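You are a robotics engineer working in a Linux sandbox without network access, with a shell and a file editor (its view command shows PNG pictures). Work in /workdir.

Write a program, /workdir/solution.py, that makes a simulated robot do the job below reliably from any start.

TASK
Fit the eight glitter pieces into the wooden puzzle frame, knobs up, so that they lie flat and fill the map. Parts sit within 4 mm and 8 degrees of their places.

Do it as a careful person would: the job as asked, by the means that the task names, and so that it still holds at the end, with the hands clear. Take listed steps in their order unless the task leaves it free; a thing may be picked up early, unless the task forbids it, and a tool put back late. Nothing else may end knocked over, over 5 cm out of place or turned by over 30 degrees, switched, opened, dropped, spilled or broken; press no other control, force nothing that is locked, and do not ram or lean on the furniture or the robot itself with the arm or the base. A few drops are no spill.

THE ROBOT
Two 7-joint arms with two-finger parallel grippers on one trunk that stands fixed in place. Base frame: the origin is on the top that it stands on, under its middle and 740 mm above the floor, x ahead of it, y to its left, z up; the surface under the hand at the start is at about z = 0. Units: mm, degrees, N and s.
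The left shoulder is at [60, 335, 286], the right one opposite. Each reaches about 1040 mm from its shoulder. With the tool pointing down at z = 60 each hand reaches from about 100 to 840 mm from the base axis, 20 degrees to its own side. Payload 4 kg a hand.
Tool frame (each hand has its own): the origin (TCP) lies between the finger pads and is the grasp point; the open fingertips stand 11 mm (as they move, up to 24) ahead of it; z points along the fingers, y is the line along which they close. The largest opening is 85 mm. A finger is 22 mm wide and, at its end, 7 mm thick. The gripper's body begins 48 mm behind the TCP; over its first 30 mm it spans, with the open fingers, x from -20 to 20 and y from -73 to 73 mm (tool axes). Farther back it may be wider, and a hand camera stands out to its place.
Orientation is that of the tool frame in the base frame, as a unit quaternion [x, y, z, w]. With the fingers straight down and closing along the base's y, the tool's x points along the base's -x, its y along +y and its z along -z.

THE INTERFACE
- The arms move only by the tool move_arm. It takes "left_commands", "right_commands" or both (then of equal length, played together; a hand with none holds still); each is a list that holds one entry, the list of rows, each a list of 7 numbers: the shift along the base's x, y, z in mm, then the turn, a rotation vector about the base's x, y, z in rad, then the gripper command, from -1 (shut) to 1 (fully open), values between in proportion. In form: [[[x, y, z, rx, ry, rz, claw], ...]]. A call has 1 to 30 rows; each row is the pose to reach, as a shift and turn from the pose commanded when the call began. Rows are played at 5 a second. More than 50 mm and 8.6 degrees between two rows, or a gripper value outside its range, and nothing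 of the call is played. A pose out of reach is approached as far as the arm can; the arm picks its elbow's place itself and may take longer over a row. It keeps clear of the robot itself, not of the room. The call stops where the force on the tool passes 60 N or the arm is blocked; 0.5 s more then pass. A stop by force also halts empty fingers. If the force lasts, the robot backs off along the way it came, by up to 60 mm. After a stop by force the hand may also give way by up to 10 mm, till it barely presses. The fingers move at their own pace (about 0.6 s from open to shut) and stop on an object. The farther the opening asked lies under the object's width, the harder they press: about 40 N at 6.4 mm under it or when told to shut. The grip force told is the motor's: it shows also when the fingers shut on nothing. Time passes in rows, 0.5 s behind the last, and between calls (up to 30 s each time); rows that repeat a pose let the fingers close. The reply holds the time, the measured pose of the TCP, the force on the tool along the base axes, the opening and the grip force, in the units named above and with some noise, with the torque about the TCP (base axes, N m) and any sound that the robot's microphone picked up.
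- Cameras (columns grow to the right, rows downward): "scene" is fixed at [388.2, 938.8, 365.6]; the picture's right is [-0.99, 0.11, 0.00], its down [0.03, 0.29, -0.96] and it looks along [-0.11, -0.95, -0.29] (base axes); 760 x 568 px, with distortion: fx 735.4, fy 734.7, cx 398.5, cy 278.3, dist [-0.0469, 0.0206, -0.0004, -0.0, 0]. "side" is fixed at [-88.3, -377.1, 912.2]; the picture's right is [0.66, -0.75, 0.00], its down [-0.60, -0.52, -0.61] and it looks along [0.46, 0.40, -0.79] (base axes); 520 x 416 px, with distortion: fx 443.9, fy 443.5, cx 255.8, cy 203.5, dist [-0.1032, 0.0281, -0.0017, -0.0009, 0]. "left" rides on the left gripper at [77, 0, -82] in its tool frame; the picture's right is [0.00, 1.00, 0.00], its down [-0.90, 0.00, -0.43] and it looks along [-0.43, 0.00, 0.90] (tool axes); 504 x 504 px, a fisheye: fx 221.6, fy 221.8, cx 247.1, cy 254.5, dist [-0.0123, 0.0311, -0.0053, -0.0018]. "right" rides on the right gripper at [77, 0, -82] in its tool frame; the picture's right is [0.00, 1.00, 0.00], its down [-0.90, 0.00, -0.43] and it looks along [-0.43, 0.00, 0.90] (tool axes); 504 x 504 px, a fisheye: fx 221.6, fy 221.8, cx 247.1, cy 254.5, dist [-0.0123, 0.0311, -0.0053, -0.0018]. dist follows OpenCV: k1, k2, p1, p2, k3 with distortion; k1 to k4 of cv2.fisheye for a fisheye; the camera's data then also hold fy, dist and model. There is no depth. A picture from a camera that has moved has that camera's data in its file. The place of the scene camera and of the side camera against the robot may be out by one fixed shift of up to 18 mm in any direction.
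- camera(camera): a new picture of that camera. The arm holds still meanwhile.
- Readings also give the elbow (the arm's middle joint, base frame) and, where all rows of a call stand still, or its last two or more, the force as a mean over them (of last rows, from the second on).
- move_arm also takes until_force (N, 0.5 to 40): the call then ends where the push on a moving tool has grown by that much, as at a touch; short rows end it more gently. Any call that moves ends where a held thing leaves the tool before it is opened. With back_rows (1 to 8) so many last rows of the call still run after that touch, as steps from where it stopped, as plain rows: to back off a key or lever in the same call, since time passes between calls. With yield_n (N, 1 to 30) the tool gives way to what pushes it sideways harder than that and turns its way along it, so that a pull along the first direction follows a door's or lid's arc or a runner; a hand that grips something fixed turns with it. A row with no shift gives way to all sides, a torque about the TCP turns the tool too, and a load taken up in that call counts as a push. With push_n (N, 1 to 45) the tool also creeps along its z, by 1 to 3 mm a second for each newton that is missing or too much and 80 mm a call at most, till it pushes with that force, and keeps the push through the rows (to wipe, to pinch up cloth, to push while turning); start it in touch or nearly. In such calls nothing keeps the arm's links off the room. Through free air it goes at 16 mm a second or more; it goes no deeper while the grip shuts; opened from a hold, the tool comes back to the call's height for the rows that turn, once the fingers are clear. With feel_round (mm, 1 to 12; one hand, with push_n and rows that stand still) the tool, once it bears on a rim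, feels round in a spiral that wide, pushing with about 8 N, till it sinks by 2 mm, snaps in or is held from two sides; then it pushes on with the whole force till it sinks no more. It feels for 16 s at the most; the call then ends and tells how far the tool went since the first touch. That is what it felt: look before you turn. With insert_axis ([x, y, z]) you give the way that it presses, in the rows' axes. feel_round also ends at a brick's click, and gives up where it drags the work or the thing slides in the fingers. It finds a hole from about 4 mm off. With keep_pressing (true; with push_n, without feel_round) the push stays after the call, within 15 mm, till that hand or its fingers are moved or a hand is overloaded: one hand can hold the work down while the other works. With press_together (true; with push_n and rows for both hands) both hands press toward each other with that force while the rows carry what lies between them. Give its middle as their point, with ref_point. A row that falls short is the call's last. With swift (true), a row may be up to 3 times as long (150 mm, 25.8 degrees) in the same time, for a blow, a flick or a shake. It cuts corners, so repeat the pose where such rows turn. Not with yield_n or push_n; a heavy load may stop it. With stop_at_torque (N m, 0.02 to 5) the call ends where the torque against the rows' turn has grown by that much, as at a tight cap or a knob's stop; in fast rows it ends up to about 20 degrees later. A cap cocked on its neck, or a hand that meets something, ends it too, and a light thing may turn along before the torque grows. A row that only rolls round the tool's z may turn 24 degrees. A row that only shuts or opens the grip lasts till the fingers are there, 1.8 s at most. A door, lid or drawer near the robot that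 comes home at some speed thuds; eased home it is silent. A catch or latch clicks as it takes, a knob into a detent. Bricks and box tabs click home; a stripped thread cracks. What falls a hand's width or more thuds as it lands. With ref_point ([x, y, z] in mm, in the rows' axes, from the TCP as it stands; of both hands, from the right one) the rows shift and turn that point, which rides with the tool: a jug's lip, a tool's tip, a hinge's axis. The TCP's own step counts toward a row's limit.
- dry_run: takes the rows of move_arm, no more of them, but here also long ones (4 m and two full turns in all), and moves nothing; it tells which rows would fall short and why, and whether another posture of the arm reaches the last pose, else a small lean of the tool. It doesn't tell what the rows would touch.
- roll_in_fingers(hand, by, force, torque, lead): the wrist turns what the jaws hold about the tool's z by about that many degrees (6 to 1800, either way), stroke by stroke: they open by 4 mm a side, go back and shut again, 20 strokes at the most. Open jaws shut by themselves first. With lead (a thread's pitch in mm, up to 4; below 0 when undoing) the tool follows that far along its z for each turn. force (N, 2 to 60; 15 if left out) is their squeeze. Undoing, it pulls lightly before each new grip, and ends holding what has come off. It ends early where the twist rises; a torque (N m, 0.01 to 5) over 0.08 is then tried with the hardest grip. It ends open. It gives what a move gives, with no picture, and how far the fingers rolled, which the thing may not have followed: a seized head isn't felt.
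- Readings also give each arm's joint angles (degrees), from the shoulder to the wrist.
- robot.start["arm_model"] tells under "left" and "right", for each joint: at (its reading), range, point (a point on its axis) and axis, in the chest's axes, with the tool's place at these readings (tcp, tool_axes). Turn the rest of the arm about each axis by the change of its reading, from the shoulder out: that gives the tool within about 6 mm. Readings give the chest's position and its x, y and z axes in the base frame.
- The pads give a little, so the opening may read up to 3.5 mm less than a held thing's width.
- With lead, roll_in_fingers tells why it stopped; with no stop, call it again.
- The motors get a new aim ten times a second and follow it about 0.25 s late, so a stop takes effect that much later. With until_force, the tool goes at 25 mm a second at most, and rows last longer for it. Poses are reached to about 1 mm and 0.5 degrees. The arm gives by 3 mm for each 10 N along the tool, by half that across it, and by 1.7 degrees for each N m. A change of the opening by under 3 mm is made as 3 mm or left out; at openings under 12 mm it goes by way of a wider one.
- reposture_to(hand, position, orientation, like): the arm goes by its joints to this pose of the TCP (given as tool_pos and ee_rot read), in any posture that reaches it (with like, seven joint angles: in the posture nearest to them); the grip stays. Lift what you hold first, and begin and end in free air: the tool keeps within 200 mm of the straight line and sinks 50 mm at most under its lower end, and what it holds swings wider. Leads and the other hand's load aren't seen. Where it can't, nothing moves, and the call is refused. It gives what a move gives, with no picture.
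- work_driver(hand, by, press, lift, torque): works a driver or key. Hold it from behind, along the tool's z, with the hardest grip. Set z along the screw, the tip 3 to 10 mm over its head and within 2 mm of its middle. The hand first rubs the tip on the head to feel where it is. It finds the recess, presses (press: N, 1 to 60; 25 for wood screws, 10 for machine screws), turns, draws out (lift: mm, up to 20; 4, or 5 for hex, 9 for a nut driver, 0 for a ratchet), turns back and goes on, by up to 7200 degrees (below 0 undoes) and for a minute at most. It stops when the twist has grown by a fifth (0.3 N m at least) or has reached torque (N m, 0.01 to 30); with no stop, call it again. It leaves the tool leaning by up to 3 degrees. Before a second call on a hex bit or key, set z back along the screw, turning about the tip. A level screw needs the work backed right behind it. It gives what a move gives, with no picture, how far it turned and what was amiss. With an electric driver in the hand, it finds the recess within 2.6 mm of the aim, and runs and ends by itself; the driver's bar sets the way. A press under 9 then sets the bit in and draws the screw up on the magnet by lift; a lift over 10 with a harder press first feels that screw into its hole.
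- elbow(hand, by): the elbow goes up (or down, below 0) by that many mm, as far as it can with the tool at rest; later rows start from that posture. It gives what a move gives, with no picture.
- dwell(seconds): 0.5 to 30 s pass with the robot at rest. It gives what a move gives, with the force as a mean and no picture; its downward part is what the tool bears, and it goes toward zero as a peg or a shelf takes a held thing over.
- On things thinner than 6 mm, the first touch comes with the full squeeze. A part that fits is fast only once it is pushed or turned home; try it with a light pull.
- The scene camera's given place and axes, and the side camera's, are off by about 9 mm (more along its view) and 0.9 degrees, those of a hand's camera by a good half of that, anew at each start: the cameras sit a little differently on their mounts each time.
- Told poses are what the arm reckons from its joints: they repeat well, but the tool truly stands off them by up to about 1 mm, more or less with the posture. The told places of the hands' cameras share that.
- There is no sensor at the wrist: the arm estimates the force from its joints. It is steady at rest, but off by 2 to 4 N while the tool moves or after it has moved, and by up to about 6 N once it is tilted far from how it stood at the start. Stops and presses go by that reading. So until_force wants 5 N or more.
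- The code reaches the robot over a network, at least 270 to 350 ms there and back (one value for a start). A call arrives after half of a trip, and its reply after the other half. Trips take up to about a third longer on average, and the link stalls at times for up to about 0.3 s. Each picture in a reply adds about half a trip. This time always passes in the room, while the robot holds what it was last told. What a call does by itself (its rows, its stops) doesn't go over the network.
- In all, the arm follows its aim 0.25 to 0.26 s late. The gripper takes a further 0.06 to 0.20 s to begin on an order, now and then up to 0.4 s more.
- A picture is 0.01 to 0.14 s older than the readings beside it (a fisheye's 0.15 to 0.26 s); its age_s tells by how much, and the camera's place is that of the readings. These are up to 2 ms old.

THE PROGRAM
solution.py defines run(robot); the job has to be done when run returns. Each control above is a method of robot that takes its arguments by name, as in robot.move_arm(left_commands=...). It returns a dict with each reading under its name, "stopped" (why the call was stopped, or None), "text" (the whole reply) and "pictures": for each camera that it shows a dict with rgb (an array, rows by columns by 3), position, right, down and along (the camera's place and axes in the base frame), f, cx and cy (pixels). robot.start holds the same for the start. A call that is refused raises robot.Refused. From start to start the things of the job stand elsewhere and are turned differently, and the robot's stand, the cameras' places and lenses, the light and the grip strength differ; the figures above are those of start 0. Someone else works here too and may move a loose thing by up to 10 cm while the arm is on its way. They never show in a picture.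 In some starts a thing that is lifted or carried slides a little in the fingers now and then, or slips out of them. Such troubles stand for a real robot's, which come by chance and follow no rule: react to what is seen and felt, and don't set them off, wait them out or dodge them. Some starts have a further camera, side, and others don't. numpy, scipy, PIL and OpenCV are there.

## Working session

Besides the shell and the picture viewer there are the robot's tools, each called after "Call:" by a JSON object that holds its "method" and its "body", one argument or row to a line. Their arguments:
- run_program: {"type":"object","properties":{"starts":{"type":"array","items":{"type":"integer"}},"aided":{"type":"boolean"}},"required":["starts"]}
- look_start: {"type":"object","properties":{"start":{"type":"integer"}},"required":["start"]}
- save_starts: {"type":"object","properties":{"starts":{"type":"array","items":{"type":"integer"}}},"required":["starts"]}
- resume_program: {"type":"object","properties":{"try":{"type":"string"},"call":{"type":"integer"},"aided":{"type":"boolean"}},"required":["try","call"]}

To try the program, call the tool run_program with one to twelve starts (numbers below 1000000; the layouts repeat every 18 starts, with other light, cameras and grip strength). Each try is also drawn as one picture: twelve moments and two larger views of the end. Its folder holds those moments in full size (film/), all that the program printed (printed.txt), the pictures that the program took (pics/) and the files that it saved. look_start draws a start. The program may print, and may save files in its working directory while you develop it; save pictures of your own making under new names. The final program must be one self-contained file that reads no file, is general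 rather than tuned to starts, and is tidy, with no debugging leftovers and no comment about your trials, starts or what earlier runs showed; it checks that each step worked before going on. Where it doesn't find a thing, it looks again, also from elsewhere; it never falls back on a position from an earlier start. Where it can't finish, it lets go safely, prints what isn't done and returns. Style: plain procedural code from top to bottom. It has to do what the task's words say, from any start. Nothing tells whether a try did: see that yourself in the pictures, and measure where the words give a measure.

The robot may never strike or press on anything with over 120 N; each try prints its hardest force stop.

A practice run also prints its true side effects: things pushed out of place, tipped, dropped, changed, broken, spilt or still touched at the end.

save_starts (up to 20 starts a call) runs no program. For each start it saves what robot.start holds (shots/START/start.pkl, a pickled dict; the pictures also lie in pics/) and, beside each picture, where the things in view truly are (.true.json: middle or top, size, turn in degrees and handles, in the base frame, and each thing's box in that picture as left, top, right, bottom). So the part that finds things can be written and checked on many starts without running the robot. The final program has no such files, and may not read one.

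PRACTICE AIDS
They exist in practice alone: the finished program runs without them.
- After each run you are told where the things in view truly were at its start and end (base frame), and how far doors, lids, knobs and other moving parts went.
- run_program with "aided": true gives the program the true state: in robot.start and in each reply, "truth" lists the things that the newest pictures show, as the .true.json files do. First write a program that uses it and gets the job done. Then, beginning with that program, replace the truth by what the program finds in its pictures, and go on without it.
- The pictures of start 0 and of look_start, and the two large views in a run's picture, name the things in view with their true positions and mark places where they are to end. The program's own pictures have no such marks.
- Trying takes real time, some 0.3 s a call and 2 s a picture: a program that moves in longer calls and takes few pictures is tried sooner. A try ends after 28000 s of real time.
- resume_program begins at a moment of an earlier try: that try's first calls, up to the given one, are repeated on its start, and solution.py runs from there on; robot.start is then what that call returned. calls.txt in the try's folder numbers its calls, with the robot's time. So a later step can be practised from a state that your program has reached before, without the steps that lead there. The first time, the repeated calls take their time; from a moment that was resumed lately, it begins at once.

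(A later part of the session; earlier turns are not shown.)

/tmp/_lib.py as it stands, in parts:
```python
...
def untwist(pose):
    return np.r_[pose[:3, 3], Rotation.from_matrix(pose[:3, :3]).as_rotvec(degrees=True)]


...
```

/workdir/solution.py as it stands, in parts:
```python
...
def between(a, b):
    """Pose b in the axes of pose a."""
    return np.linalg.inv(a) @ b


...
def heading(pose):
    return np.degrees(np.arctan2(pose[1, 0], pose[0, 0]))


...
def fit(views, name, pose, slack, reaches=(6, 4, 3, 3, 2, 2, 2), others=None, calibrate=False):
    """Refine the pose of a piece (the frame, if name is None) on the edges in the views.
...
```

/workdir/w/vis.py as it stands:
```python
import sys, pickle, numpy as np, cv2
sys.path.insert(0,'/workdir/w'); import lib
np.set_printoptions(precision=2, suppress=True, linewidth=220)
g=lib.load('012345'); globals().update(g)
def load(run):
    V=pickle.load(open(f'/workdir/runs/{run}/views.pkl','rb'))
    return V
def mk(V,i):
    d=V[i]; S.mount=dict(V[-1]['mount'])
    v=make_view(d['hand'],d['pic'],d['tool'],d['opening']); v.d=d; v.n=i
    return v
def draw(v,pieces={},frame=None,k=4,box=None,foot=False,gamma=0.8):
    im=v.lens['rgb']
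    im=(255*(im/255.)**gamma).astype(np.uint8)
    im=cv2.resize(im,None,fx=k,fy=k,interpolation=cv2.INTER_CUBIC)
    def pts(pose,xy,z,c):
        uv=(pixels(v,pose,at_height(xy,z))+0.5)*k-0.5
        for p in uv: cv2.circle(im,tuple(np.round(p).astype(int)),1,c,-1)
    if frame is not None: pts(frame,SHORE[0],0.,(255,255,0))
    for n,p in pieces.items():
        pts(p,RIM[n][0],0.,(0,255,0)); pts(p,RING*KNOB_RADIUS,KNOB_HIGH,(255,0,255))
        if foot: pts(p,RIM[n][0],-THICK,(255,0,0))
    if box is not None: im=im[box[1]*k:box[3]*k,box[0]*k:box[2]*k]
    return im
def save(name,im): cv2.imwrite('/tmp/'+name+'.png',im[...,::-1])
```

```bash
cd /workdir; python3 -c "
import pickle,numpy as np,glob
from scipy.spatial.transform import Rotation as R
np.set_printoptions(precision=2,suppress=True,linewidth=200)
L=pickle.load(open(sorted(glob.glob('runs/*/L.pkl'))[-1],'rb'))
r0=R.from_euler('z',100,degrees=True)*R.from_quat([0,1,0,0])
for t,p,q,j,f,tm in L: print('%6s'%t,np.array(p)-[400,-100,120],(R.from_quat(q)*r0.inv()).as_rotvec(degrees=True),np.array(j),f)
"
```

```text
   rep [-0.3 -0.4 -0.3] [0.15 0.18 0.3 ] [ 79.7  48.5  76.3 110.7 -52.6  66.7 -62. ] [-1.0, -1.3, -0.8]
 still [-0.2 -0.3 -0.1] [0.15 0.18 0.3 ] [ 79.7  48.5  76.3 110.7 -52.6  66.7 -61.9] [-1.0, -1.4, -0.8]
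 still [-0.2 -0.3 -0.2] [0.15 0.18 0.3 ] [ 79.7  48.5  76.3 110.7 -52.6  66.7 -61.9] [-1.1, -1.3, -0.8]
 still [-0.2 -0.3 -0.2] [0.15 0.18 0.3 ] [ 79.7  48.5  76.3 110.7 -52.6  66.7 -61.9] [-1.1, -1.3, -0.8]
 still [-0.2 -0.3 -0.2] [0.15 0.18 0.3 ] [ 79.7  48.5  76.3 110.7 -52.6  66.7 -61.9] [-1.1, -1.3, -0.8]
    x+ [-0.2 -0.3 -0.2] [0.15 0.18 0.3 ] [ 79.7  48.5  76.3 110.7 -52.6  66.7 -61.9] [-1.1, -1.3, -0.8]
    x+ [ 1.   0.2 -0.1] [0.15 0.18 0.3 ] [ 79.5  48.6  76.2 110.5 -52.6  66.8 -62. ] [-1.1, -1.6, -1.0]
    x+ [ 0.9  0.1 -0.1] [0.15 0.18 0.3 ] [ 79.5  48.6  76.2 110.5 -52.6  66.8 -62. ] [-1.1, -1.6, -1.0]
    x+ [ 0.9  0.1 -0.1] [0.15 0.18 0.3 ] [ 79.5  48.6  76.2 110.5 -52.6  66.8 -62. ] [-1.1, -1.6, -1.0]
    x+ [ 0.9  0.1 -0.1] [0.15 0.18 0.3 ] [ 79.5  48.6  76.2 110.5 -52.6  66.8 -62. ] [-1.0, -1.6, -1.0]
    x+ [ 0.9  0.1 -0.1] [0.15 0.18 0.3 ] [ 79.5  48.6  76.2 110.5 -52.6  66.8 -62. ] [-1.0, -1.6, -1.0]
    x+ [1.4 0.  0. ] [0.13 0.34 0.3 ] [ 79.4  48.6  76.1 110.4 -52.6  66.8 -62. ] [-1.2, -1.8, -1.0]
    x+ [1.2 0.1 0.1] [0.15 0.18 0.3 ] [ 79.4  48.6  76.2 110.4 -52.6  66.8 -62. ] [-1.0, -2.0, -1.0]
    x+ [1.2 0.1 0.1] [0.15 0.18 0.3 ] [ 79.4  48.6  76.2 110.4 -52.6  66.8 -62. ] [-1.0, -2.0, -1.0]
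    x+ [1.2 0.1 0.1] [0.15 0.18 0.3 ] [ 79.4  48.6  76.2 110.4 -52.6  66.8 -62. ] [-1.0, -2.0, -1.0]
    x+ [ 2.2 -0.2  0.1] [0.13 0.34 0.3 ] [ 79.3  48.6  76.1 110.3 -52.6  66.8 -62. ] [-0.8, -1.7, -1.2]
    x+ [ 2.1 -0.2  0.2] [0.15 0.18 0.3 ] [ 79.3  48.6  76.1 110.3 -52.6  66.8 -62. ] [-0.8, -1.8, -1.1]
    x+ [ 2.1 -0.2  0.2] [0.15 0.18 0.3 ] [ 79.3  48.6  76.1 110.3 -52.6  66.8 -62. ] [-0.7, -1.8, -1.1]
    x+ [ 3.1  0.6 -0.1] [0.15 0.18 0.3 ] [ 79.2  48.7  76.  110.1 -52.6  66.9 -62.1] [-1.1, -1.7, -0.6]
    x+ [ 3.1  0.6 -0.1] [0.15 0.18 0.3 ] [ 79.2  48.7  76.  110.1 -52.6  66.9 -62.1] [-1.1, -1.7, -0.6]
    x+ [ 3.1  0.6 -0.1] [0.15 0.18 0.3 ] [ 79.2  48.7  76.  110.1 -52.6  66.9 -62.1] [-1.1, -1.7, -0.6]
    x- [ 3.1  0.6 -0.1] [0.15 0.18 0.3 ] [ 79.2  48.7  76.  110.1 -52.6  66.9 -62.1] [-1.1, -1.7, -0.6]
    x- [ 3.1  0.6 -0.1] [0.15 0.18 0.3 ] [ 79.2  48.7  76.  110.1 -52.6  66.9 -62.1] [-1.1, -1.7, -0.5]
    x- [ 3.1  0.6 -0.1] [0.15 0.18 0.3 ] [ 79.2  48.7  76.  110.1 -52.6  66.9 -62.1] [-1.1, -1.7, -0.6]
    x- [ 2.1  0.  -0.1] [0.15 0.18 0.3 ] [ 79.3  48.6  76.1 110.3 -52.6  66.8 -62. ] [-0.7, -1.6, -1.1]
    x- [2.2 0.  0. ] [0.15 0.18 0.3 ] [ 79.3  48.6  76.1 110.3 -52.6  66.8 -62. ] [-0.8, -1.5, -1.2]
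    x- [ 2.2  0.  -0.1] [0.15 0.18 0.3 ] [ 79.3  48.6  76.1 110.3 -52.6  66.8 -62. ] [-0.8, -1.6, -1.2]
    x- [ 2.2  0.  -0.1] [0.15 0.18 0.3 ] [ 79.3  48.6  76.1 110.3 -52.6  66.8 -62. ] [-0.8, -1.6, -1.2]
    x- [2.2 0.  0. ] [0.15 0.18 0.3 ] [ 79.3  48.6  76.1 110.3 -52.6  66.8 -62. ] [-0.8, -1.6, -1.2]
    x- [ 1.3 -0.5 -0.4] [0.15 0.18 0.3 ] [ 79.4  48.5  76.1 110.5 -52.6  66.7 -62. ] [-0.6, -1.6, -0.8]
    x- [ 1.3 -0.4 -0.2] [0.15 0.18 0.3 ] [ 79.4  48.5  76.1 110.5 -52.6  66.7 -62. ] [-0.6, -1.5, -0.8]
    x- [ 1.3 -0.4 -0.2] [0.15 0.18 0.3 ] [ 79.4  48.5  76.1 110.5 -52.6  66.7 -62. ] [-0.6, -1.5, -0.8]
    x- [ 1.3 -0.4 -0.2] [0.15 0.18 0.3 ] [ 79.4  48.5  76.1 110.5 -52.6  66.7 -62. ] [-0.6, -1.5, -0.8]
    x- [ 1.3 -0.4 -0.2] [0.15 0.18 0.3 ] [ 79.4  48.5  76.1 110.5 -52.6  66.7 -62. ] [-0.7, -1.6, -0.8]
    x- [ 1.3 -0.4 -0.2] [0.15 0.18 0.3 ] [ 79.4  48.5  76.1 110.5 -52.6  66.7 -62. ] [-0.7, -1.5, -0.8]
    x- [-0.3 -0.1 -0.1] [0.15 0.18 0.3 ] [ 79.6  48.5  76.2 110.7 -52.6  66.6 -62.1] [-0.6, -1.3, -1.0]
    x- [-0.3 -0.1 -0.1] [0.15 0.18 0.3 ] [ 79.6  48.5  76.2 110.7 -52.6  66.6 -62.1] [-0.5, -1.3, -1.1]
   rz+ [-0.3 -0.1 -0.1] [0.15 0.18 0.3 ] [ 79.6  48.5  76.2 110.7 -52.6  66.6 -62.1] [-0.5, -1.2, -1.0]
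   rz+ [-0.3 -0.1 -0.1] [0.15 0.18 0.3 ] [ 79.6  48.5  76.2 110.7 -52.6  66.6 -62.1] [-0.5, -1.2, -0.9]
   rz+ [-0.3 -0.1 -0.1] [0.15 0.18 0.3 ] [ 79.6  48.5  76.2 110.7 -52.6  66.6 -62.1] [-0.5, -1.3, -1.0]
   rz+ [-0.3 -0.1 -0.1] [0.15 0.18 0.3 ] [ 79.6  48.5  76.2 110.7 -52.6  66.6 -62.1] [-0.5, -1.2, -1.0]
   rz+ [-0.3 -0.1 -0.1] [0.15 0.18 0.3 ] [ 79.6  48.5  76.2 110.7 -52.6  66.6 -62.1] [-0.5, -1.2, -1.0]
   rz+ [-0.3 -0.1 -0.1] [0.15 0.18 0.3 ] [ 79.6  48.5  76.2 110.7 -52.6  66.6 -62.1] [-0.6, -1.2, -1.0]
   rz+ [-0.2 -0.1 -0.2] [0.15 0.18 0.8 ] [ 79.6  48.4  76.1 110.7 -52.5  66.5 -61.6] [-0.4, -1.6, -0.7]
   rz+ [-0.3 -0.1 -0.2] [0.15 0.18 0.8 ] [ 79.6  48.4  76.1 110.7 -52.5  66.5 -61.6] [-0.4, -1.5, -0.7]
   rz+ [-0.3 -0.1 -0.2] [0.15 0.18 0.8 ] [ 79.6  48.4  76.1 110.7 -52.5  66.5 -61.6] [-0.4, -1.5, -0.7]
   rz+ [-0.3 -0.1 -0.2] [0.15 0.18 0.8 ] [ 79.6  48.4  76.1 110.7 -52.5  66.5 -61.6] [-0.5, -1.5, -0.8]
   rz+ [-0.3 -0.1 -0.2] [0.15 0.18 0.8 ] [ 79.6  48.4  76.1 110.7 -52.5  66.5 -61.6] [-0.4, -1.5, -0.8]
   rz+ [-0.2 -0.1 -0.2] [0.22 0.26 1.28] [ 79.6  48.3  75.9 110.7 -52.4  66.4 -61.2] [-0.5, -1.4, -1.0]
   rz- [-0.3 -0.1 -0.2] [0.22 0.26 1.28] [ 79.6  48.3  75.9 110.7 -52.4  66.4 -61.2] [-0.5, -1.4, -1.1]
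   rz- [-0.3 -0.1 -0.2] [0.22 0.26 1.28] [ 79.6  48.3  75.9 110.7 -52.4  66.4 -61.2] [-0.5, -1.5, -1.0]
   rz- [-0.3  0.  -0.2] [0.15 0.18 0.71] [ 79.6  48.4  76.  110.7 -52.5  66.5 -61.7] [-0.5, -1.5, -1.0]
   rz- [-0.3 -0.1 -0.3] [0.15 0.18 0.71] [ 79.6  48.4  76.  110.7 -52.5  66.5 -61.6] [-0.5, -1.5, -0.9]
   rz- [-0.3 -0.1 -0.2] [0.15 0.18 0.71] [ 79.6  48.4  76.  110.7 -52.5  66.5 -61.6] [-0.5, -1.5, -0.9]
   rz- [-0.3 -0.1 -0.2] [0.15 0.18 0.71] [ 79.6  48.4  76.  110.7 -52.5  66.5 -61.6] [-0.5, -1.5, -0.9]
   rz- [-0.3 -0.1 -0.2] [0.15 0.18 0.71] [ 79.6  48.4  76.  110.7 -52.5  66.5 -61.6] [-0.4, -1.5, -0.9]
   rz- [-0.3  0.  -0.3] [0.15 0.18 0.3 ] [ 79.6  48.4  76.1 110.7 -52.6  66.6 -62.1] [-0.4, -1.5, -0.7]
   rz- [-0.3  0.  -0.3] [0.15 0.18 0.3 ] [ 79.6  48.4  76.1 110.7 -52.6  66.6 -62.1] [-0.3, -1.6, -0.6]
   rz- [-0.3  0.  -0.3] [0.15 0.18 0.3 ] [ 79.6  48.4  76.1 110.7 -52.6  66.6 -62.1] [-0.3, -1.6, -0.6]
   rz- [-0.3  0.  -0.3] [0.15 0.18 0.3 ] [ 79.6  48.4  76.1 110.7 -52.6  66.6 -62.1] [-0.3, -1.6, -0.7]
   rz- [-0.3  0.  -0.3] [0.15 0.18 0.3 ] [ 79.6  48.4  76.1 110.7 -52.6  66.6 -62.1] [-0.2, -1.6, -0.6]
    z- [-0.1  0.2 -1.5] [0.15 0.18 0.3 ] [ 79.5  48.5  76.  110.7 -52.7  66.4 -62. ] [-0.1, -1.5, -0.8]
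    z- [-0.2  0.1 -2.6] [0.15 0.18 0.3 ] [ 79.5  48.6  75.9 110.8 -52.8  66.3 -61.9] [0.2, -1.0, -1.1]
    z- [-0.2  0.1 -3.3] [0.15 0.18 0.3 ] [ 79.4  48.7  75.7 110.9 -52.9  66.2 -61.8] [0.2, -0.9, -1.0]
    z- [-0.1 -0.1 -4.5] [0.15 0.18 0.3 ] [ 79.4  48.7  75.6 110.9 -53.   66.1 -61.8] [0.3, -1.0, -1.2]
    z- [-0.1 -0.2 -4.5] [0.15 0.18 0.3 ] [ 79.4  48.8  75.6 111.  -53.   66.1 -61.8] [0.3, -0.9, -0.8]
    z- [-0.2 -0.1 -5.4] [0.15 0.18 0.3 ] [ 79.3  48.8  75.5 111.  -53.2  66.  -61.7] [0.3, -0.8, -0.8]
    z- [-0.2  0.  -6.6] [0.15 0.18 0.3 ] [ 79.2  48.9  75.4 111.1 -53.3  65.8 -61.6] [0.2, -0.8, -0.6]
    z- [-0.2  0.  -7.7] [0.15 0.18 0.3 ] [ 79.2  49.   75.3 111.2 -53.4  65.7 -61.5] [-0.3, -1.1, -1.0]
    z- [-0.3 -0.1 -8.7] [0.15 0.18 0.3 ] [ 79.1  49.1  75.2 111.2 -53.5  65.6 -61.4] [-0.6, -1.2, -1.0]
    z- [-0.2 -0.2 -9.5] [0.15 0.18 0.3 ] [ 79.1  49.2  75.  111.3 -53.7  65.5 -61.3] [-0.3, -0.8, -0.8]
  z+10 [0.  0.5 0.1] [0.15 0.18 0.3 ] [ 79.5  48.3  75.9 110.6 -52.4  66.4 -62.3] [0.7, -1.5, -1.8]
  z-10 [ -0.4   0.1 -10. ] [0.13 0.34 0.3 ] [ 79.   49.   74.8 111.3 -53.5  65.3 -61.5] [1.2, -0.4, -2.5]
  z+10 [0.3 0.  0.3] [0.15 0.18 0.3 ] [ 79.4  48.1  75.7 110.6 -52.2  66.2 -62.4] [0.2, -0.9, -1.4]
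  z-10 [ 0.3 -0.1 -9.8] [0.15 0.18 0.3 ] [ 78.8  48.9  74.5 111.2 -53.4  65.1 -61.6] [-1.4, -1.1, -1.1]
  z+10 [-0.3 -0.1  0.1] [ 0.15  0.18 -0.18] [ 79.8  48.6  76.6 110.8 -52.8  66.8 -62.2] [-1.3, -1.1, -1.3]
  z-10 [ 0.1  0.1 -9.7] [ 0.15  0.18 -0.18] [ 79.2  49.5  75.4 111.3 -54.   65.7 -61.5] [-0.8, -2.5, -1.0]
  z+10 [-0.2  0.  -0.4] [ 0.24  0.1  -0.02] [ 79.7  48.5  76.3 110.8 -52.7  66.6 -62.3] [0.0, -2.1, -1.2]
  z-10 [  0.1  -0.1 -10.1] [ 0.24  0.1  -0.18] [ 79.1  49.3  75.2 111.4 -53.9  65.5 -61.6] [0.2, -2.2, 0.7]
  z+10 [-0.1  0.2  0.5] [ 0.24  0.1  -0.18] [ 79.7  48.3  76.1 110.7 -52.5  66.5 -62.6] [0.0, -1.8, -1.7]
  z-10 [ -0.1  -0.2 -10.6] [ 0.15  0.18 -0.18] [ 79.   49.2  74.9 111.4 -53.7  65.3 -61.8] [-0.1, -2.9, -0.5]
 z+10f [ 0.  -0.2  0.1] [ 0.24  0.1  -0.1 ] [ 79.6  48.1  75.9 110.8 -52.4  66.1 -62.6] [-0.7, -2.5, -1.6]
 z-10u [-0.4 -0.2 -9.8] [ 0.15  0.18 -0.18] [ 79.1  48.9  74.8 111.4 -53.5  65.1 -62. ] [-0.9, -1.9, 0.2]
 z+10f [ 0.4  0.1 -0.2] [ 0.15  0.18 -0.02] [ 79.5  48.   75.6 110.7 -52.3  66.  -62.8] [-1.1, -1.1, 0.5]
 z-10u [  0.    0.2 -10. ] [ 0.15  0.18 -0.18] [ 79.2  49.4  75.3 111.3 -53.9  65.6 -61.6] [-0.6, -2.0, 0.7]
 z+10f [-0.1 -0.1 -0.4] [ 0.15  0.18 -0.1 ] [ 79.7  48.4  76.2 110.8 -52.7  66.5 -62.4] [0.3, -1.6, -1.9]
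 z-10u [ 0.1 -0.1 -9.9] [ 0.24  0.1  -0.18] [ 79.1  49.2  75.1 111.4 -53.8  65.4 -61.7] [-0.8, -2.2, -1.9]
 dwell [ 0.1 -0.1 -9.8] [ 0.24  0.1  -0.18] [ 79.1  49.2  75.1 111.4 -53.8  65.4 -61.7] [-0.8, -2.2, -1.9]
 dwell [ 0.1 -0.1 -9.8] [ 0.24  0.1  -0.18] [ 79.1  49.2  75.1 111.4 -53.8  65.4 -61.7] [-0.8, -2.3, -1.8]
 dwell [ 0.1 -0.1 -9.8] [ 0.24  0.1  -0.18] [ 79.1  49.2  75.1 111.4 -53.8  65.4 -61.7] [-0.7, -2.3, -1.8]
```

```bash
cd /workdir; cp w/sol_v1.py solution.py; cd w; cat > t7.py <<'E'
from vis import *
import copy
V=load(sys.argv[1])
groups=[];cur=None
for i,d in enumerate(V):
    if d['held']:
        if cur is None: cur=[];groups.append(cur)
        cur.append(i)
    else: cur=None
def inhand(v):
    w=copy.copy(v); w.told=between(v.tool,v.told); w.tool=np.eye(4); return w
def show(p):
    # knob foot in tool, tilt of piece z about tool x,y, yaw
    z=-p[:3,2]
    return np.r_[p[:3,3],np.degrees([z[1],z[0]]),heading(p)]
for G in groups:
    vs=[inhand(mk(V,i)) for i in G]; name,p0=V[G[0]]['held']
    p,s=fit(vs,name,p0,[2,2,3,4,4,3],(4,3,3,2,2,2))
    print(G[0],len(G),V[G[0]]['hand'][0],'%-16s'%name,'w %.1f'%vs[0].opening,'pre',show(p0),'joint',show(p),'%.2f'%s)
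    if len(sys.argv)>2:
      for v in vs:
        q,s=fit([v],name,p,[2,2,3,4,4,3],(2,2,2)); print('        ',v.n,show(q)-show(p),'%.2f'%s)
E
python3 t7.py 007_start11
```

```text
14 4 r north-east       w 13.0 pre [  0.19   1.27  28.6   -0.09   0.17 139.71] joint [  0.72   1.15  27.08  -0.58   1.36 140.29] 0.76
22 4 r south-east       w 13.0 pre [ 0.54 -0.05 26.32 -0.2   0.05 69.94] joint [ 2.06 -0.2  26.13  1.45  0.85 69.72] 0.83
30 4 l lakes            w 13.3 pre [ 0.17 -0.03 27.05  0.02  0.23 -0.05] joint [-0.21  0.94 27.24  0.42  0.18 -0.29] 0.82
38 6 l gulf             w 13.0 pre [ -0.61   0.46  26.82   0.22  -0.   110.35] joint [ -1.38  -0.61  26.87  -3.77  -1.63 111.43] 0.68
48 4 l lakes            w 13.3 pre [ 0.65  0.06 26.62 -0.55  0.29 -0.12] joint [ 1.15  0.85 25.53 -1.85  1.37 -0.  ] 0.84
56 4 r northern plains  w 13.3 pre [ 0.16  0.18 27.85  0.04  0.01 90.  ] joint [ 0.68 -0.11 27.6   0.31 -3.62 89.47] 0.78
66 10 r southern plains  w 13.3 pre [ -0.16   0.41  26.97  -0.38  -0.04 -89.81] joint [ -0.76  -0.04  27.12  -1.15  -0.03 -89.5 ] 0.82
80 4 r south-east       w 13.0 pre [   0.46   -0.48   28.07   -0.06   -0.14 -110.24] joint [   1.31    0.03   26.76   -0.34    1.74 -110.33] 0.85
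88 12 r gulf             w 13.0 pre [  0.48  -0.11  26.2   -0.12   0.42 110.08] joint [ -0.45   0.37  28.08  -0.15  -0.49 108.51] 0.62
104 4 r gulf             w 13.3 pre [  0.6   -0.18  27.41  -0.27   0.1  110.07] joint [ -0.44  -0.19  28.97  -1.19  -2.11 110.13] 0.63
112 4 r gulf             w 13.3 pre [ -0.38   0.57  27.07  -0.3   -0.   109.68] joint [ -3.39  -0.4   31.4   -1.26  -3.54 110.67] 0.77
120 12 r gulf             w 13.3 pre [ -0.21   0.66  27.61   0.52   0.06 109.94] joint [ -1.02  -0.12  30.12  -0.74  -1.96 110.25] 0.57
136 6 r gulf             w 13.3 pre [ -0.15   0.02  27.21   0.52  -0.2  110.01] joint [ -1.09  -0.53  29.79  -0.44  -3.52 109.83] 0.66
146 15 r gulf             w 13.0 pre [ -0.36   0.47  26.89  -0.12   0.23 109.66] joint [ -1.08  -0.32  28.9   -3.77  -2.67 110.85] 0.52
163 15 r gulf             w 13.0 pre [ -0.21  -0.    26.89   0.02  -0.14 110.07] joint [ -0.57  -0.22  26.19   1.84  -3.74 108.81] 0.74
180 4 r gulf             w 13.0 pre [ -0.04  -0.01  27.61  -0.04  -0.16 110.22] joint [ -0.65  -0.37  29.01  -1.91  -1.12 110.23] 0.72
188 8 r gulf             w 13.3 pre [ -0.54   0.42  26.73   0.18  -0.04 109.89] joint [ -2.03   0.18  30.03  -3.18  -3.5  110.6 ] 0.62
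200 14 l north-west       w 13.0 pre [  0.18   0.48  26.9    0.41  -0.04 -49.76] joint [  0.62   0.89  26.33  -0.14  -2.18 -49.47] 0.90
218 4 l south-west       w 13.3 pre [-0.26 -0.17 26.99  0.37 -0.28 59.87] joint [-1.1   0.67 26.77 -0.84 -1.73 61.04] 0.78
```

```bash
cd /workdir/w; cat > t8.py <<'E'
from vis import *
V=load('007_start11')
idx=list(map(int,sys.argv[1:]))
ims=[]
for i in idx:
    v=mk(V,i); n,p=V[i+1]['held'] if V[i+1]['held'] else V[i]['held']
    ims.append(draw(v,{n:v.tool@p},k=4,box=(170,190,340,340)))
while len(ims)%2: ims.append(ims[0]*0)
save('a',np.vstack([np.hstack(ims[i:i+2]) for i in range(0,len(ims),2)]))
E
python3 t8.py 38 39 40 41 42 43
```

```text
(no output)
```

View /tmp/a.png

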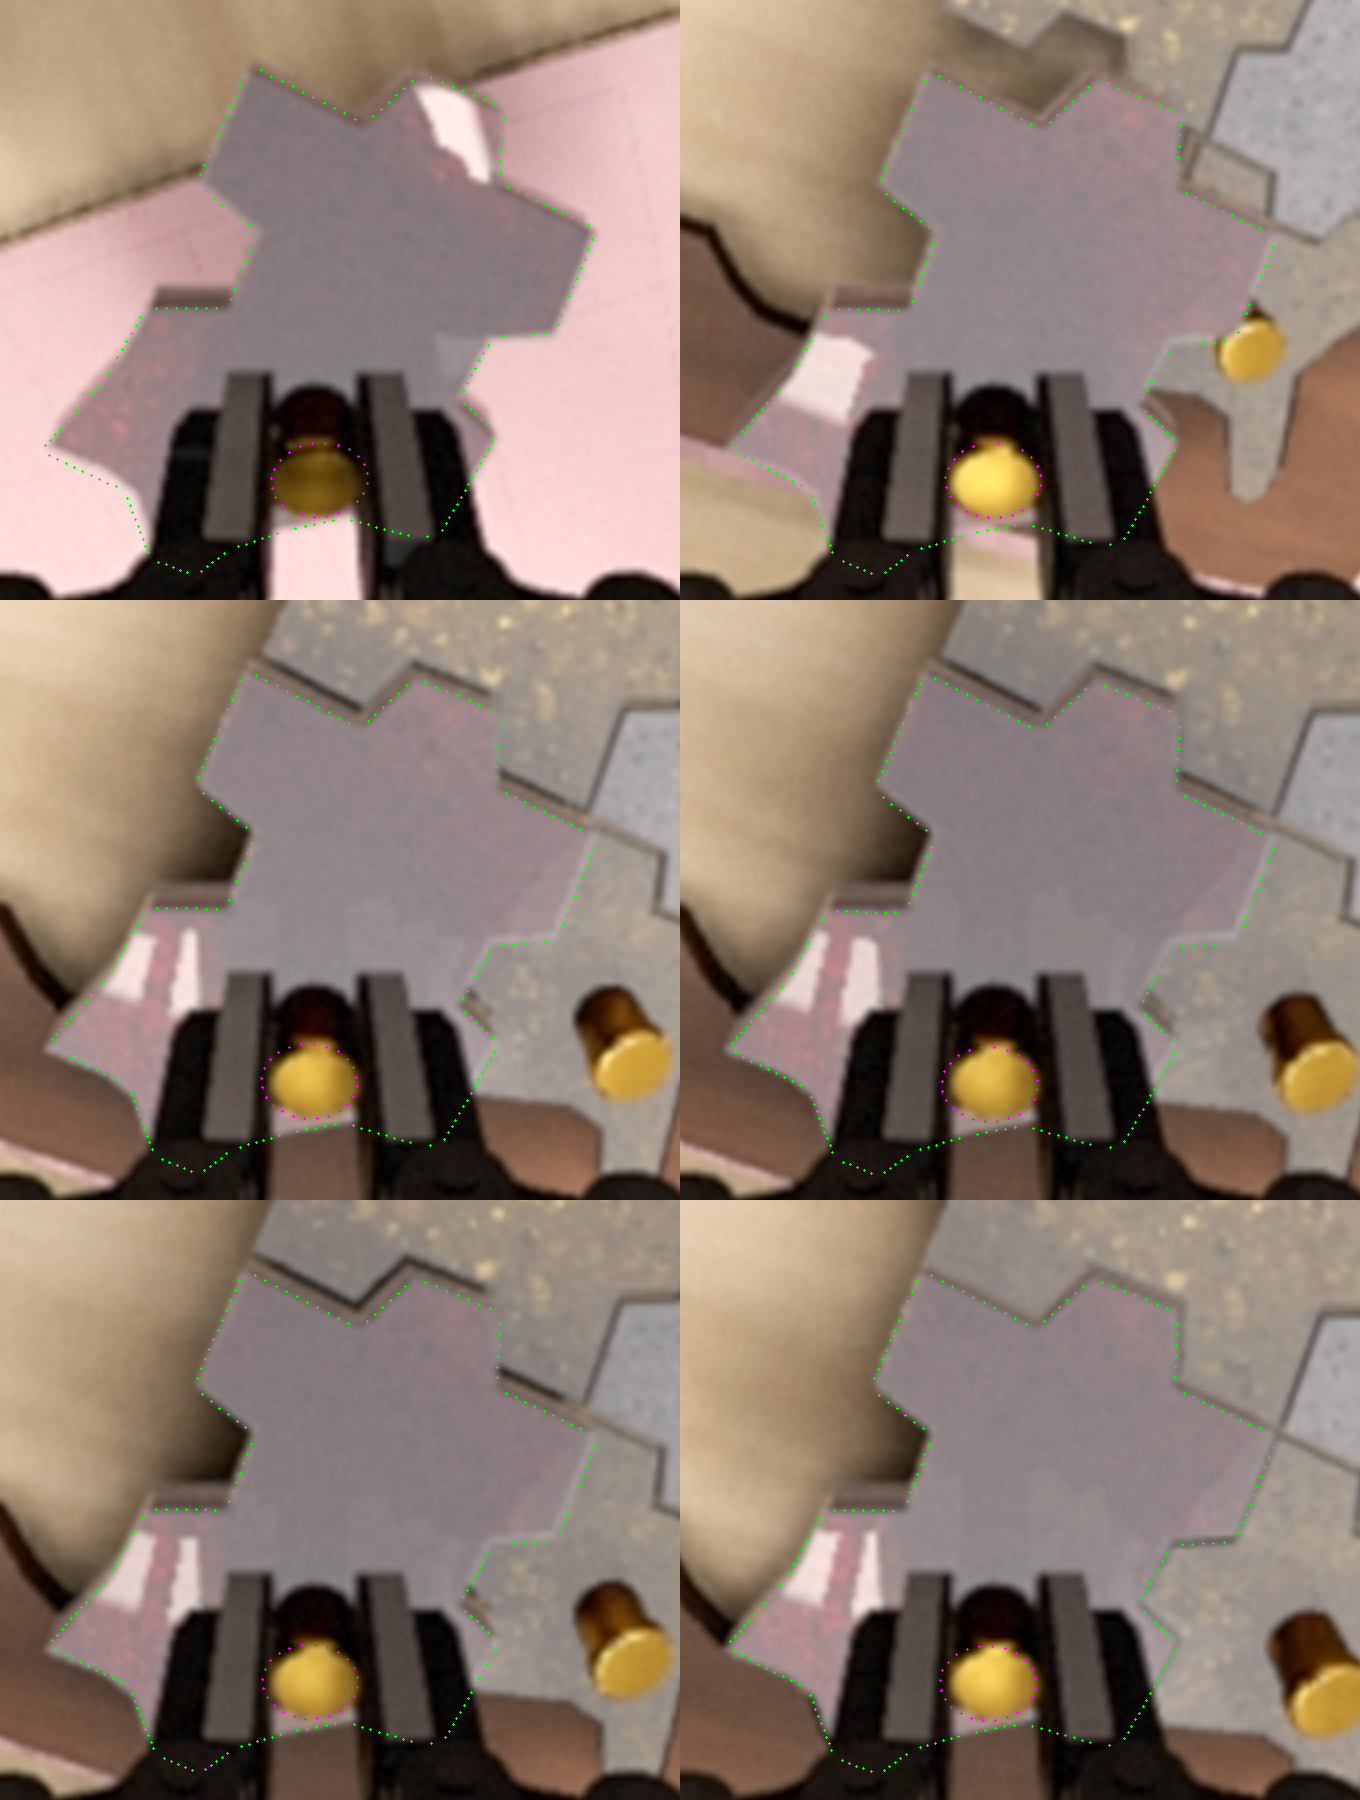

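```bash
cd /workdir/w; cat > t9.py <<'E'
from vis import *
V=load('007_start11')
def gray(i): return cv2.GaussianBlur(V[i]['pic']['rgb'].astype(np.float32).mean(2),(0,0),0.8)
def sh(a,b,box):
    x0,y0,x1,y1=box
    A=np.log(a+10); B=np.log(b+10)
    A=A-cv2.GaussianBlur(A,(0,0),3); B=B-cv2.GaussianBlur(B,(0,0),3)
    r=cv2.matchTemplate(B[y0-5:y1+5,x0-5:x1+5],A[y0:y1,x0:x1],cv2.TM_CCOEFF_NORMED)
    r=cv2.resize(r,None,fx=10,fy=10,interpolation=cv2.INTER_CUBIC)
    _,m,_,l=cv2.minMaxLoc(r); return np.r_[(np.array(l)-54.5)/10,m]
for G in ([14,15,16,17],[38,39,40,41,42,43],[66,67,68,69,70,71,72,73,74,75]):
    a=gray(G[0])
    for i in G:
        b=gray(i)
        print(i,V[i]['by'][:12],'padL',sh(a,b,(222,292,238,328)),'padR',sh(a,b,(260,292,278,328)),'scrL',sh(a,b,(195,380,220,428)),'knL',sh(a,b,(95,400,140,440)),'knR',sh(a,b,(365,400,410,440)),'body',sh(a,b,(228,395,270,415)),untwist(between(V[i]['tool'],mk(V,i).told)))
E
python3 t9.py
```

```text
14 measure_held padL [ 0.05 -0.05  1.  ] padR [0.05 0.05 1.  ] scrL [-0.05  0.05  1.  ] knL [0.05 0.05 1.  ] knR [-0.15  0.15  1.  ] body [ 0.05 -0.05  1.  ] [ 77.33  -0.42 -80.21 -19.85 -20.04  88.31]
15 look_while_h padL [-0.15  0.25  0.87] padR [0.25 0.15 0.99] scrL [0.45 0.25 0.98] knL [0.45 0.25 0.91] knR [ 0.35 -0.05  0.92] body [ 0.35 -0.05  0.99] [ 77.46   0.91 -80.73 -19.92 -19.96  88.33]
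16 look_while_h padL [0.25 0.15 0.89] padR [0.25 0.15 0.99] scrL [0.45 0.15 0.97] knL [0.45 0.35 0.91] knR [0.35 0.05 0.91] body [ 0.45 -0.05  0.92] [ 77.38   0.72 -80.58 -20.06 -19.9   88.35]
17 put_in/handl padL [-0.25  0.25  0.85] padR [0.35 0.15 0.99] scrL [0.45 0.15 0.97] knL [0.35 0.35 0.92] knR [0.35 0.15 0.92] body [ 0.55 -0.35  0.84] [ 77.14   0.84 -80.62 -19.97 -20.02  88.33]
38 measure_held padL [-0.05  0.05  1.  ] padR [0.05 0.05 1.  ] scrL [-0.05  0.05  1.  ] knL [-0.15 -0.15  1.  ] knR [-0.15  0.15  1.  ] body [0.15 0.05 1.  ] [ 76.68  -0.78 -81.39 -20.08 -19.88  88.33]
39 look_while_h padL [-0.25  0.15  0.99] padR [-0.15 -0.55  0.95] scrL [-0.35 -0.25  0.9 ] knL [-0.25 -0.35  0.84] knR [ 0.25 -0.35  0.84] body [0.35 0.25 0.97] [ 76.08   0.31 -82.4  -19.99 -20.05  88.83]
40 look_while_h padL [-0.05  0.15  0.97] padR [-0.35 -0.45  0.95] scrL [-0.15 -0.25  0.91] knL [-0.25 -0.35  0.81] knR [ 0.25 -0.35  0.84] body [0.45 0.25 0.98] [ 76.07  -0.02 -81.9  -19.97 -20.07  88.31]
41 put_in/handl padL [-0.05  0.15  0.97] padR [-0.35 -0.45  0.95] scrL [-0.05 -0.15  0.9 ] knL [-0.25 -0.35  0.82] knR [ 0.25 -0.35  0.85] body [0.45 0.25 0.97] [ 76.48  -0.19 -81.79 -20.05 -19.96  88.39]
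42 look_while_h padL [-0.05  0.15  0.97] padR [-0.35 -0.45  0.95] scrL [-0.35 -0.15  0.9 ] knL [-0.25 -0.35  0.81] knR [ 0.25 -0.35  0.85] body [0.35 0.25 0.98] [ 76.19  -0.47 -81.88 -19.99 -19.96  88.29]
43 put_in/handl padL [-0.15  0.15  0.97] padR [-0.25 -0.55  0.94] scrL [-0.35 -0.25  0.9 ] knL [-0.25 -0.35  0.82] knR [ 0.25 -0.25  0.85] body [0.45 0.35 0.98] [ 75.97   0.   -81.72 -19.88 -19.91  88.41]
66 measure_held padL [0.05 0.05 1.  ] padR [0.05 0.05 1.  ] scrL [-0.15  0.05  1.  ] knL [0.15 0.15 1.  ] knR [-0.25  0.25  1.  ] body [-0.05 -0.05  1.  ] [ 77.03  -0.84 -80.58 -20.03 -20.14  88.34]
67 look_while_h padL [0.35 0.05 0.94] padR [0.05 0.15 0.98] scrL [-0.35 -0.15  0.95] knL [ 0.15 -0.05  0.96] knR [ 0.35 -0.35  0.95] body [-0.15  0.15  1.  ] [ 76.31  -0.29 -80.67 -20.06 -19.94  88.29]
68 look_while_h padL [ 0.35 -0.05  0.93] padR [0.05 0.15 0.98] scrL [-0.25 -0.05  0.93] knL [0.15 0.05 0.95] knR [ 0.35 -0.35  0.95] body [-0.15  0.15  1.  ] [ 76.17  -0.05 -81.01 -20.04 -19.9   88.34]
69 put_in/handl padL [ 0.35 -0.15  0.93] padR [-0.05  0.15  0.97] scrL [-0.15  0.05  0.93] knL [0.25 0.15 0.96] knR [ 0.35 -0.35  0.95] body [-0.15  0.15  1.  ] [ 76.33  -0.14 -80.64 -20.1  -19.93  88.34]
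70 look_while_h padL [ 0.35 -0.15  0.92] padR [-0.05  0.15  0.97] scrL [-0.25  0.15  0.94] knL [0.25 0.15 0.96] knR [ 0.35 -0.35  0.95] body [-0.15  0.15  1.  ] [ 75.74   0.01 -80.75 -20.1  -19.98  88.4 ]
71 put_in/handl padL [ 0.35 -0.25  0.92] padR [0.05 0.25 0.97] scrL [-0.35  0.15  0.88] knL [0.25 0.15 0.95] knR [ 0.35 -0.35  0.95] body [-0.25  0.15  1.  ] [ 76.24  -0.1  -80.66 -20.09 -19.96  88.31]
72 look_while_h padL [ 0.35 -0.15  0.93] padR [-0.05  0.15  0.96] scrL [-0.35 -0.05  0.92] knL [0.15 0.05 0.95] knR [ 0.35 -0.35  0.96] body [-0.25  0.15  1.  ] [ 75.76  -0.15 -81.06 -20.1  -20.    88.3 ]
73 put_in/handl padL [ 0.35 -0.15  0.93] padR [0.05 0.25 0.97] scrL [-0.15 -0.05  0.94] knL [0.25 0.15 0.96] knR [ 0.35 -0.35  0.95] body [-0.25  0.15  1.  ] [ 76.05  -0.38 -80.81 -20.01 -19.96  88.32]
74 look_while_h padL [ 0.35 -0.15  0.93] padR [0.05 0.25 0.97] scrL [-0.05  0.15  0.93] knL [ 0.15 -0.05  0.96] knR [ 0.35 -0.35  0.96] body [-0.25  0.15  1.  ] [ 75.85   0.02 -80.6  -20.03 -19.92  88.34]
75 put_in/handl padL [ 0.35 -0.15  0.93] padR [-0.05  0.15  0.96] scrL [ 0.25 -0.15  0.91] knL [0.25 0.15 0.96] knR [ 0.35 -0.35  0.94] body [-0.15  0.05  0.99] [ 76.25  -0.05 -80.61 -20.06 -19.93  88.27]
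```

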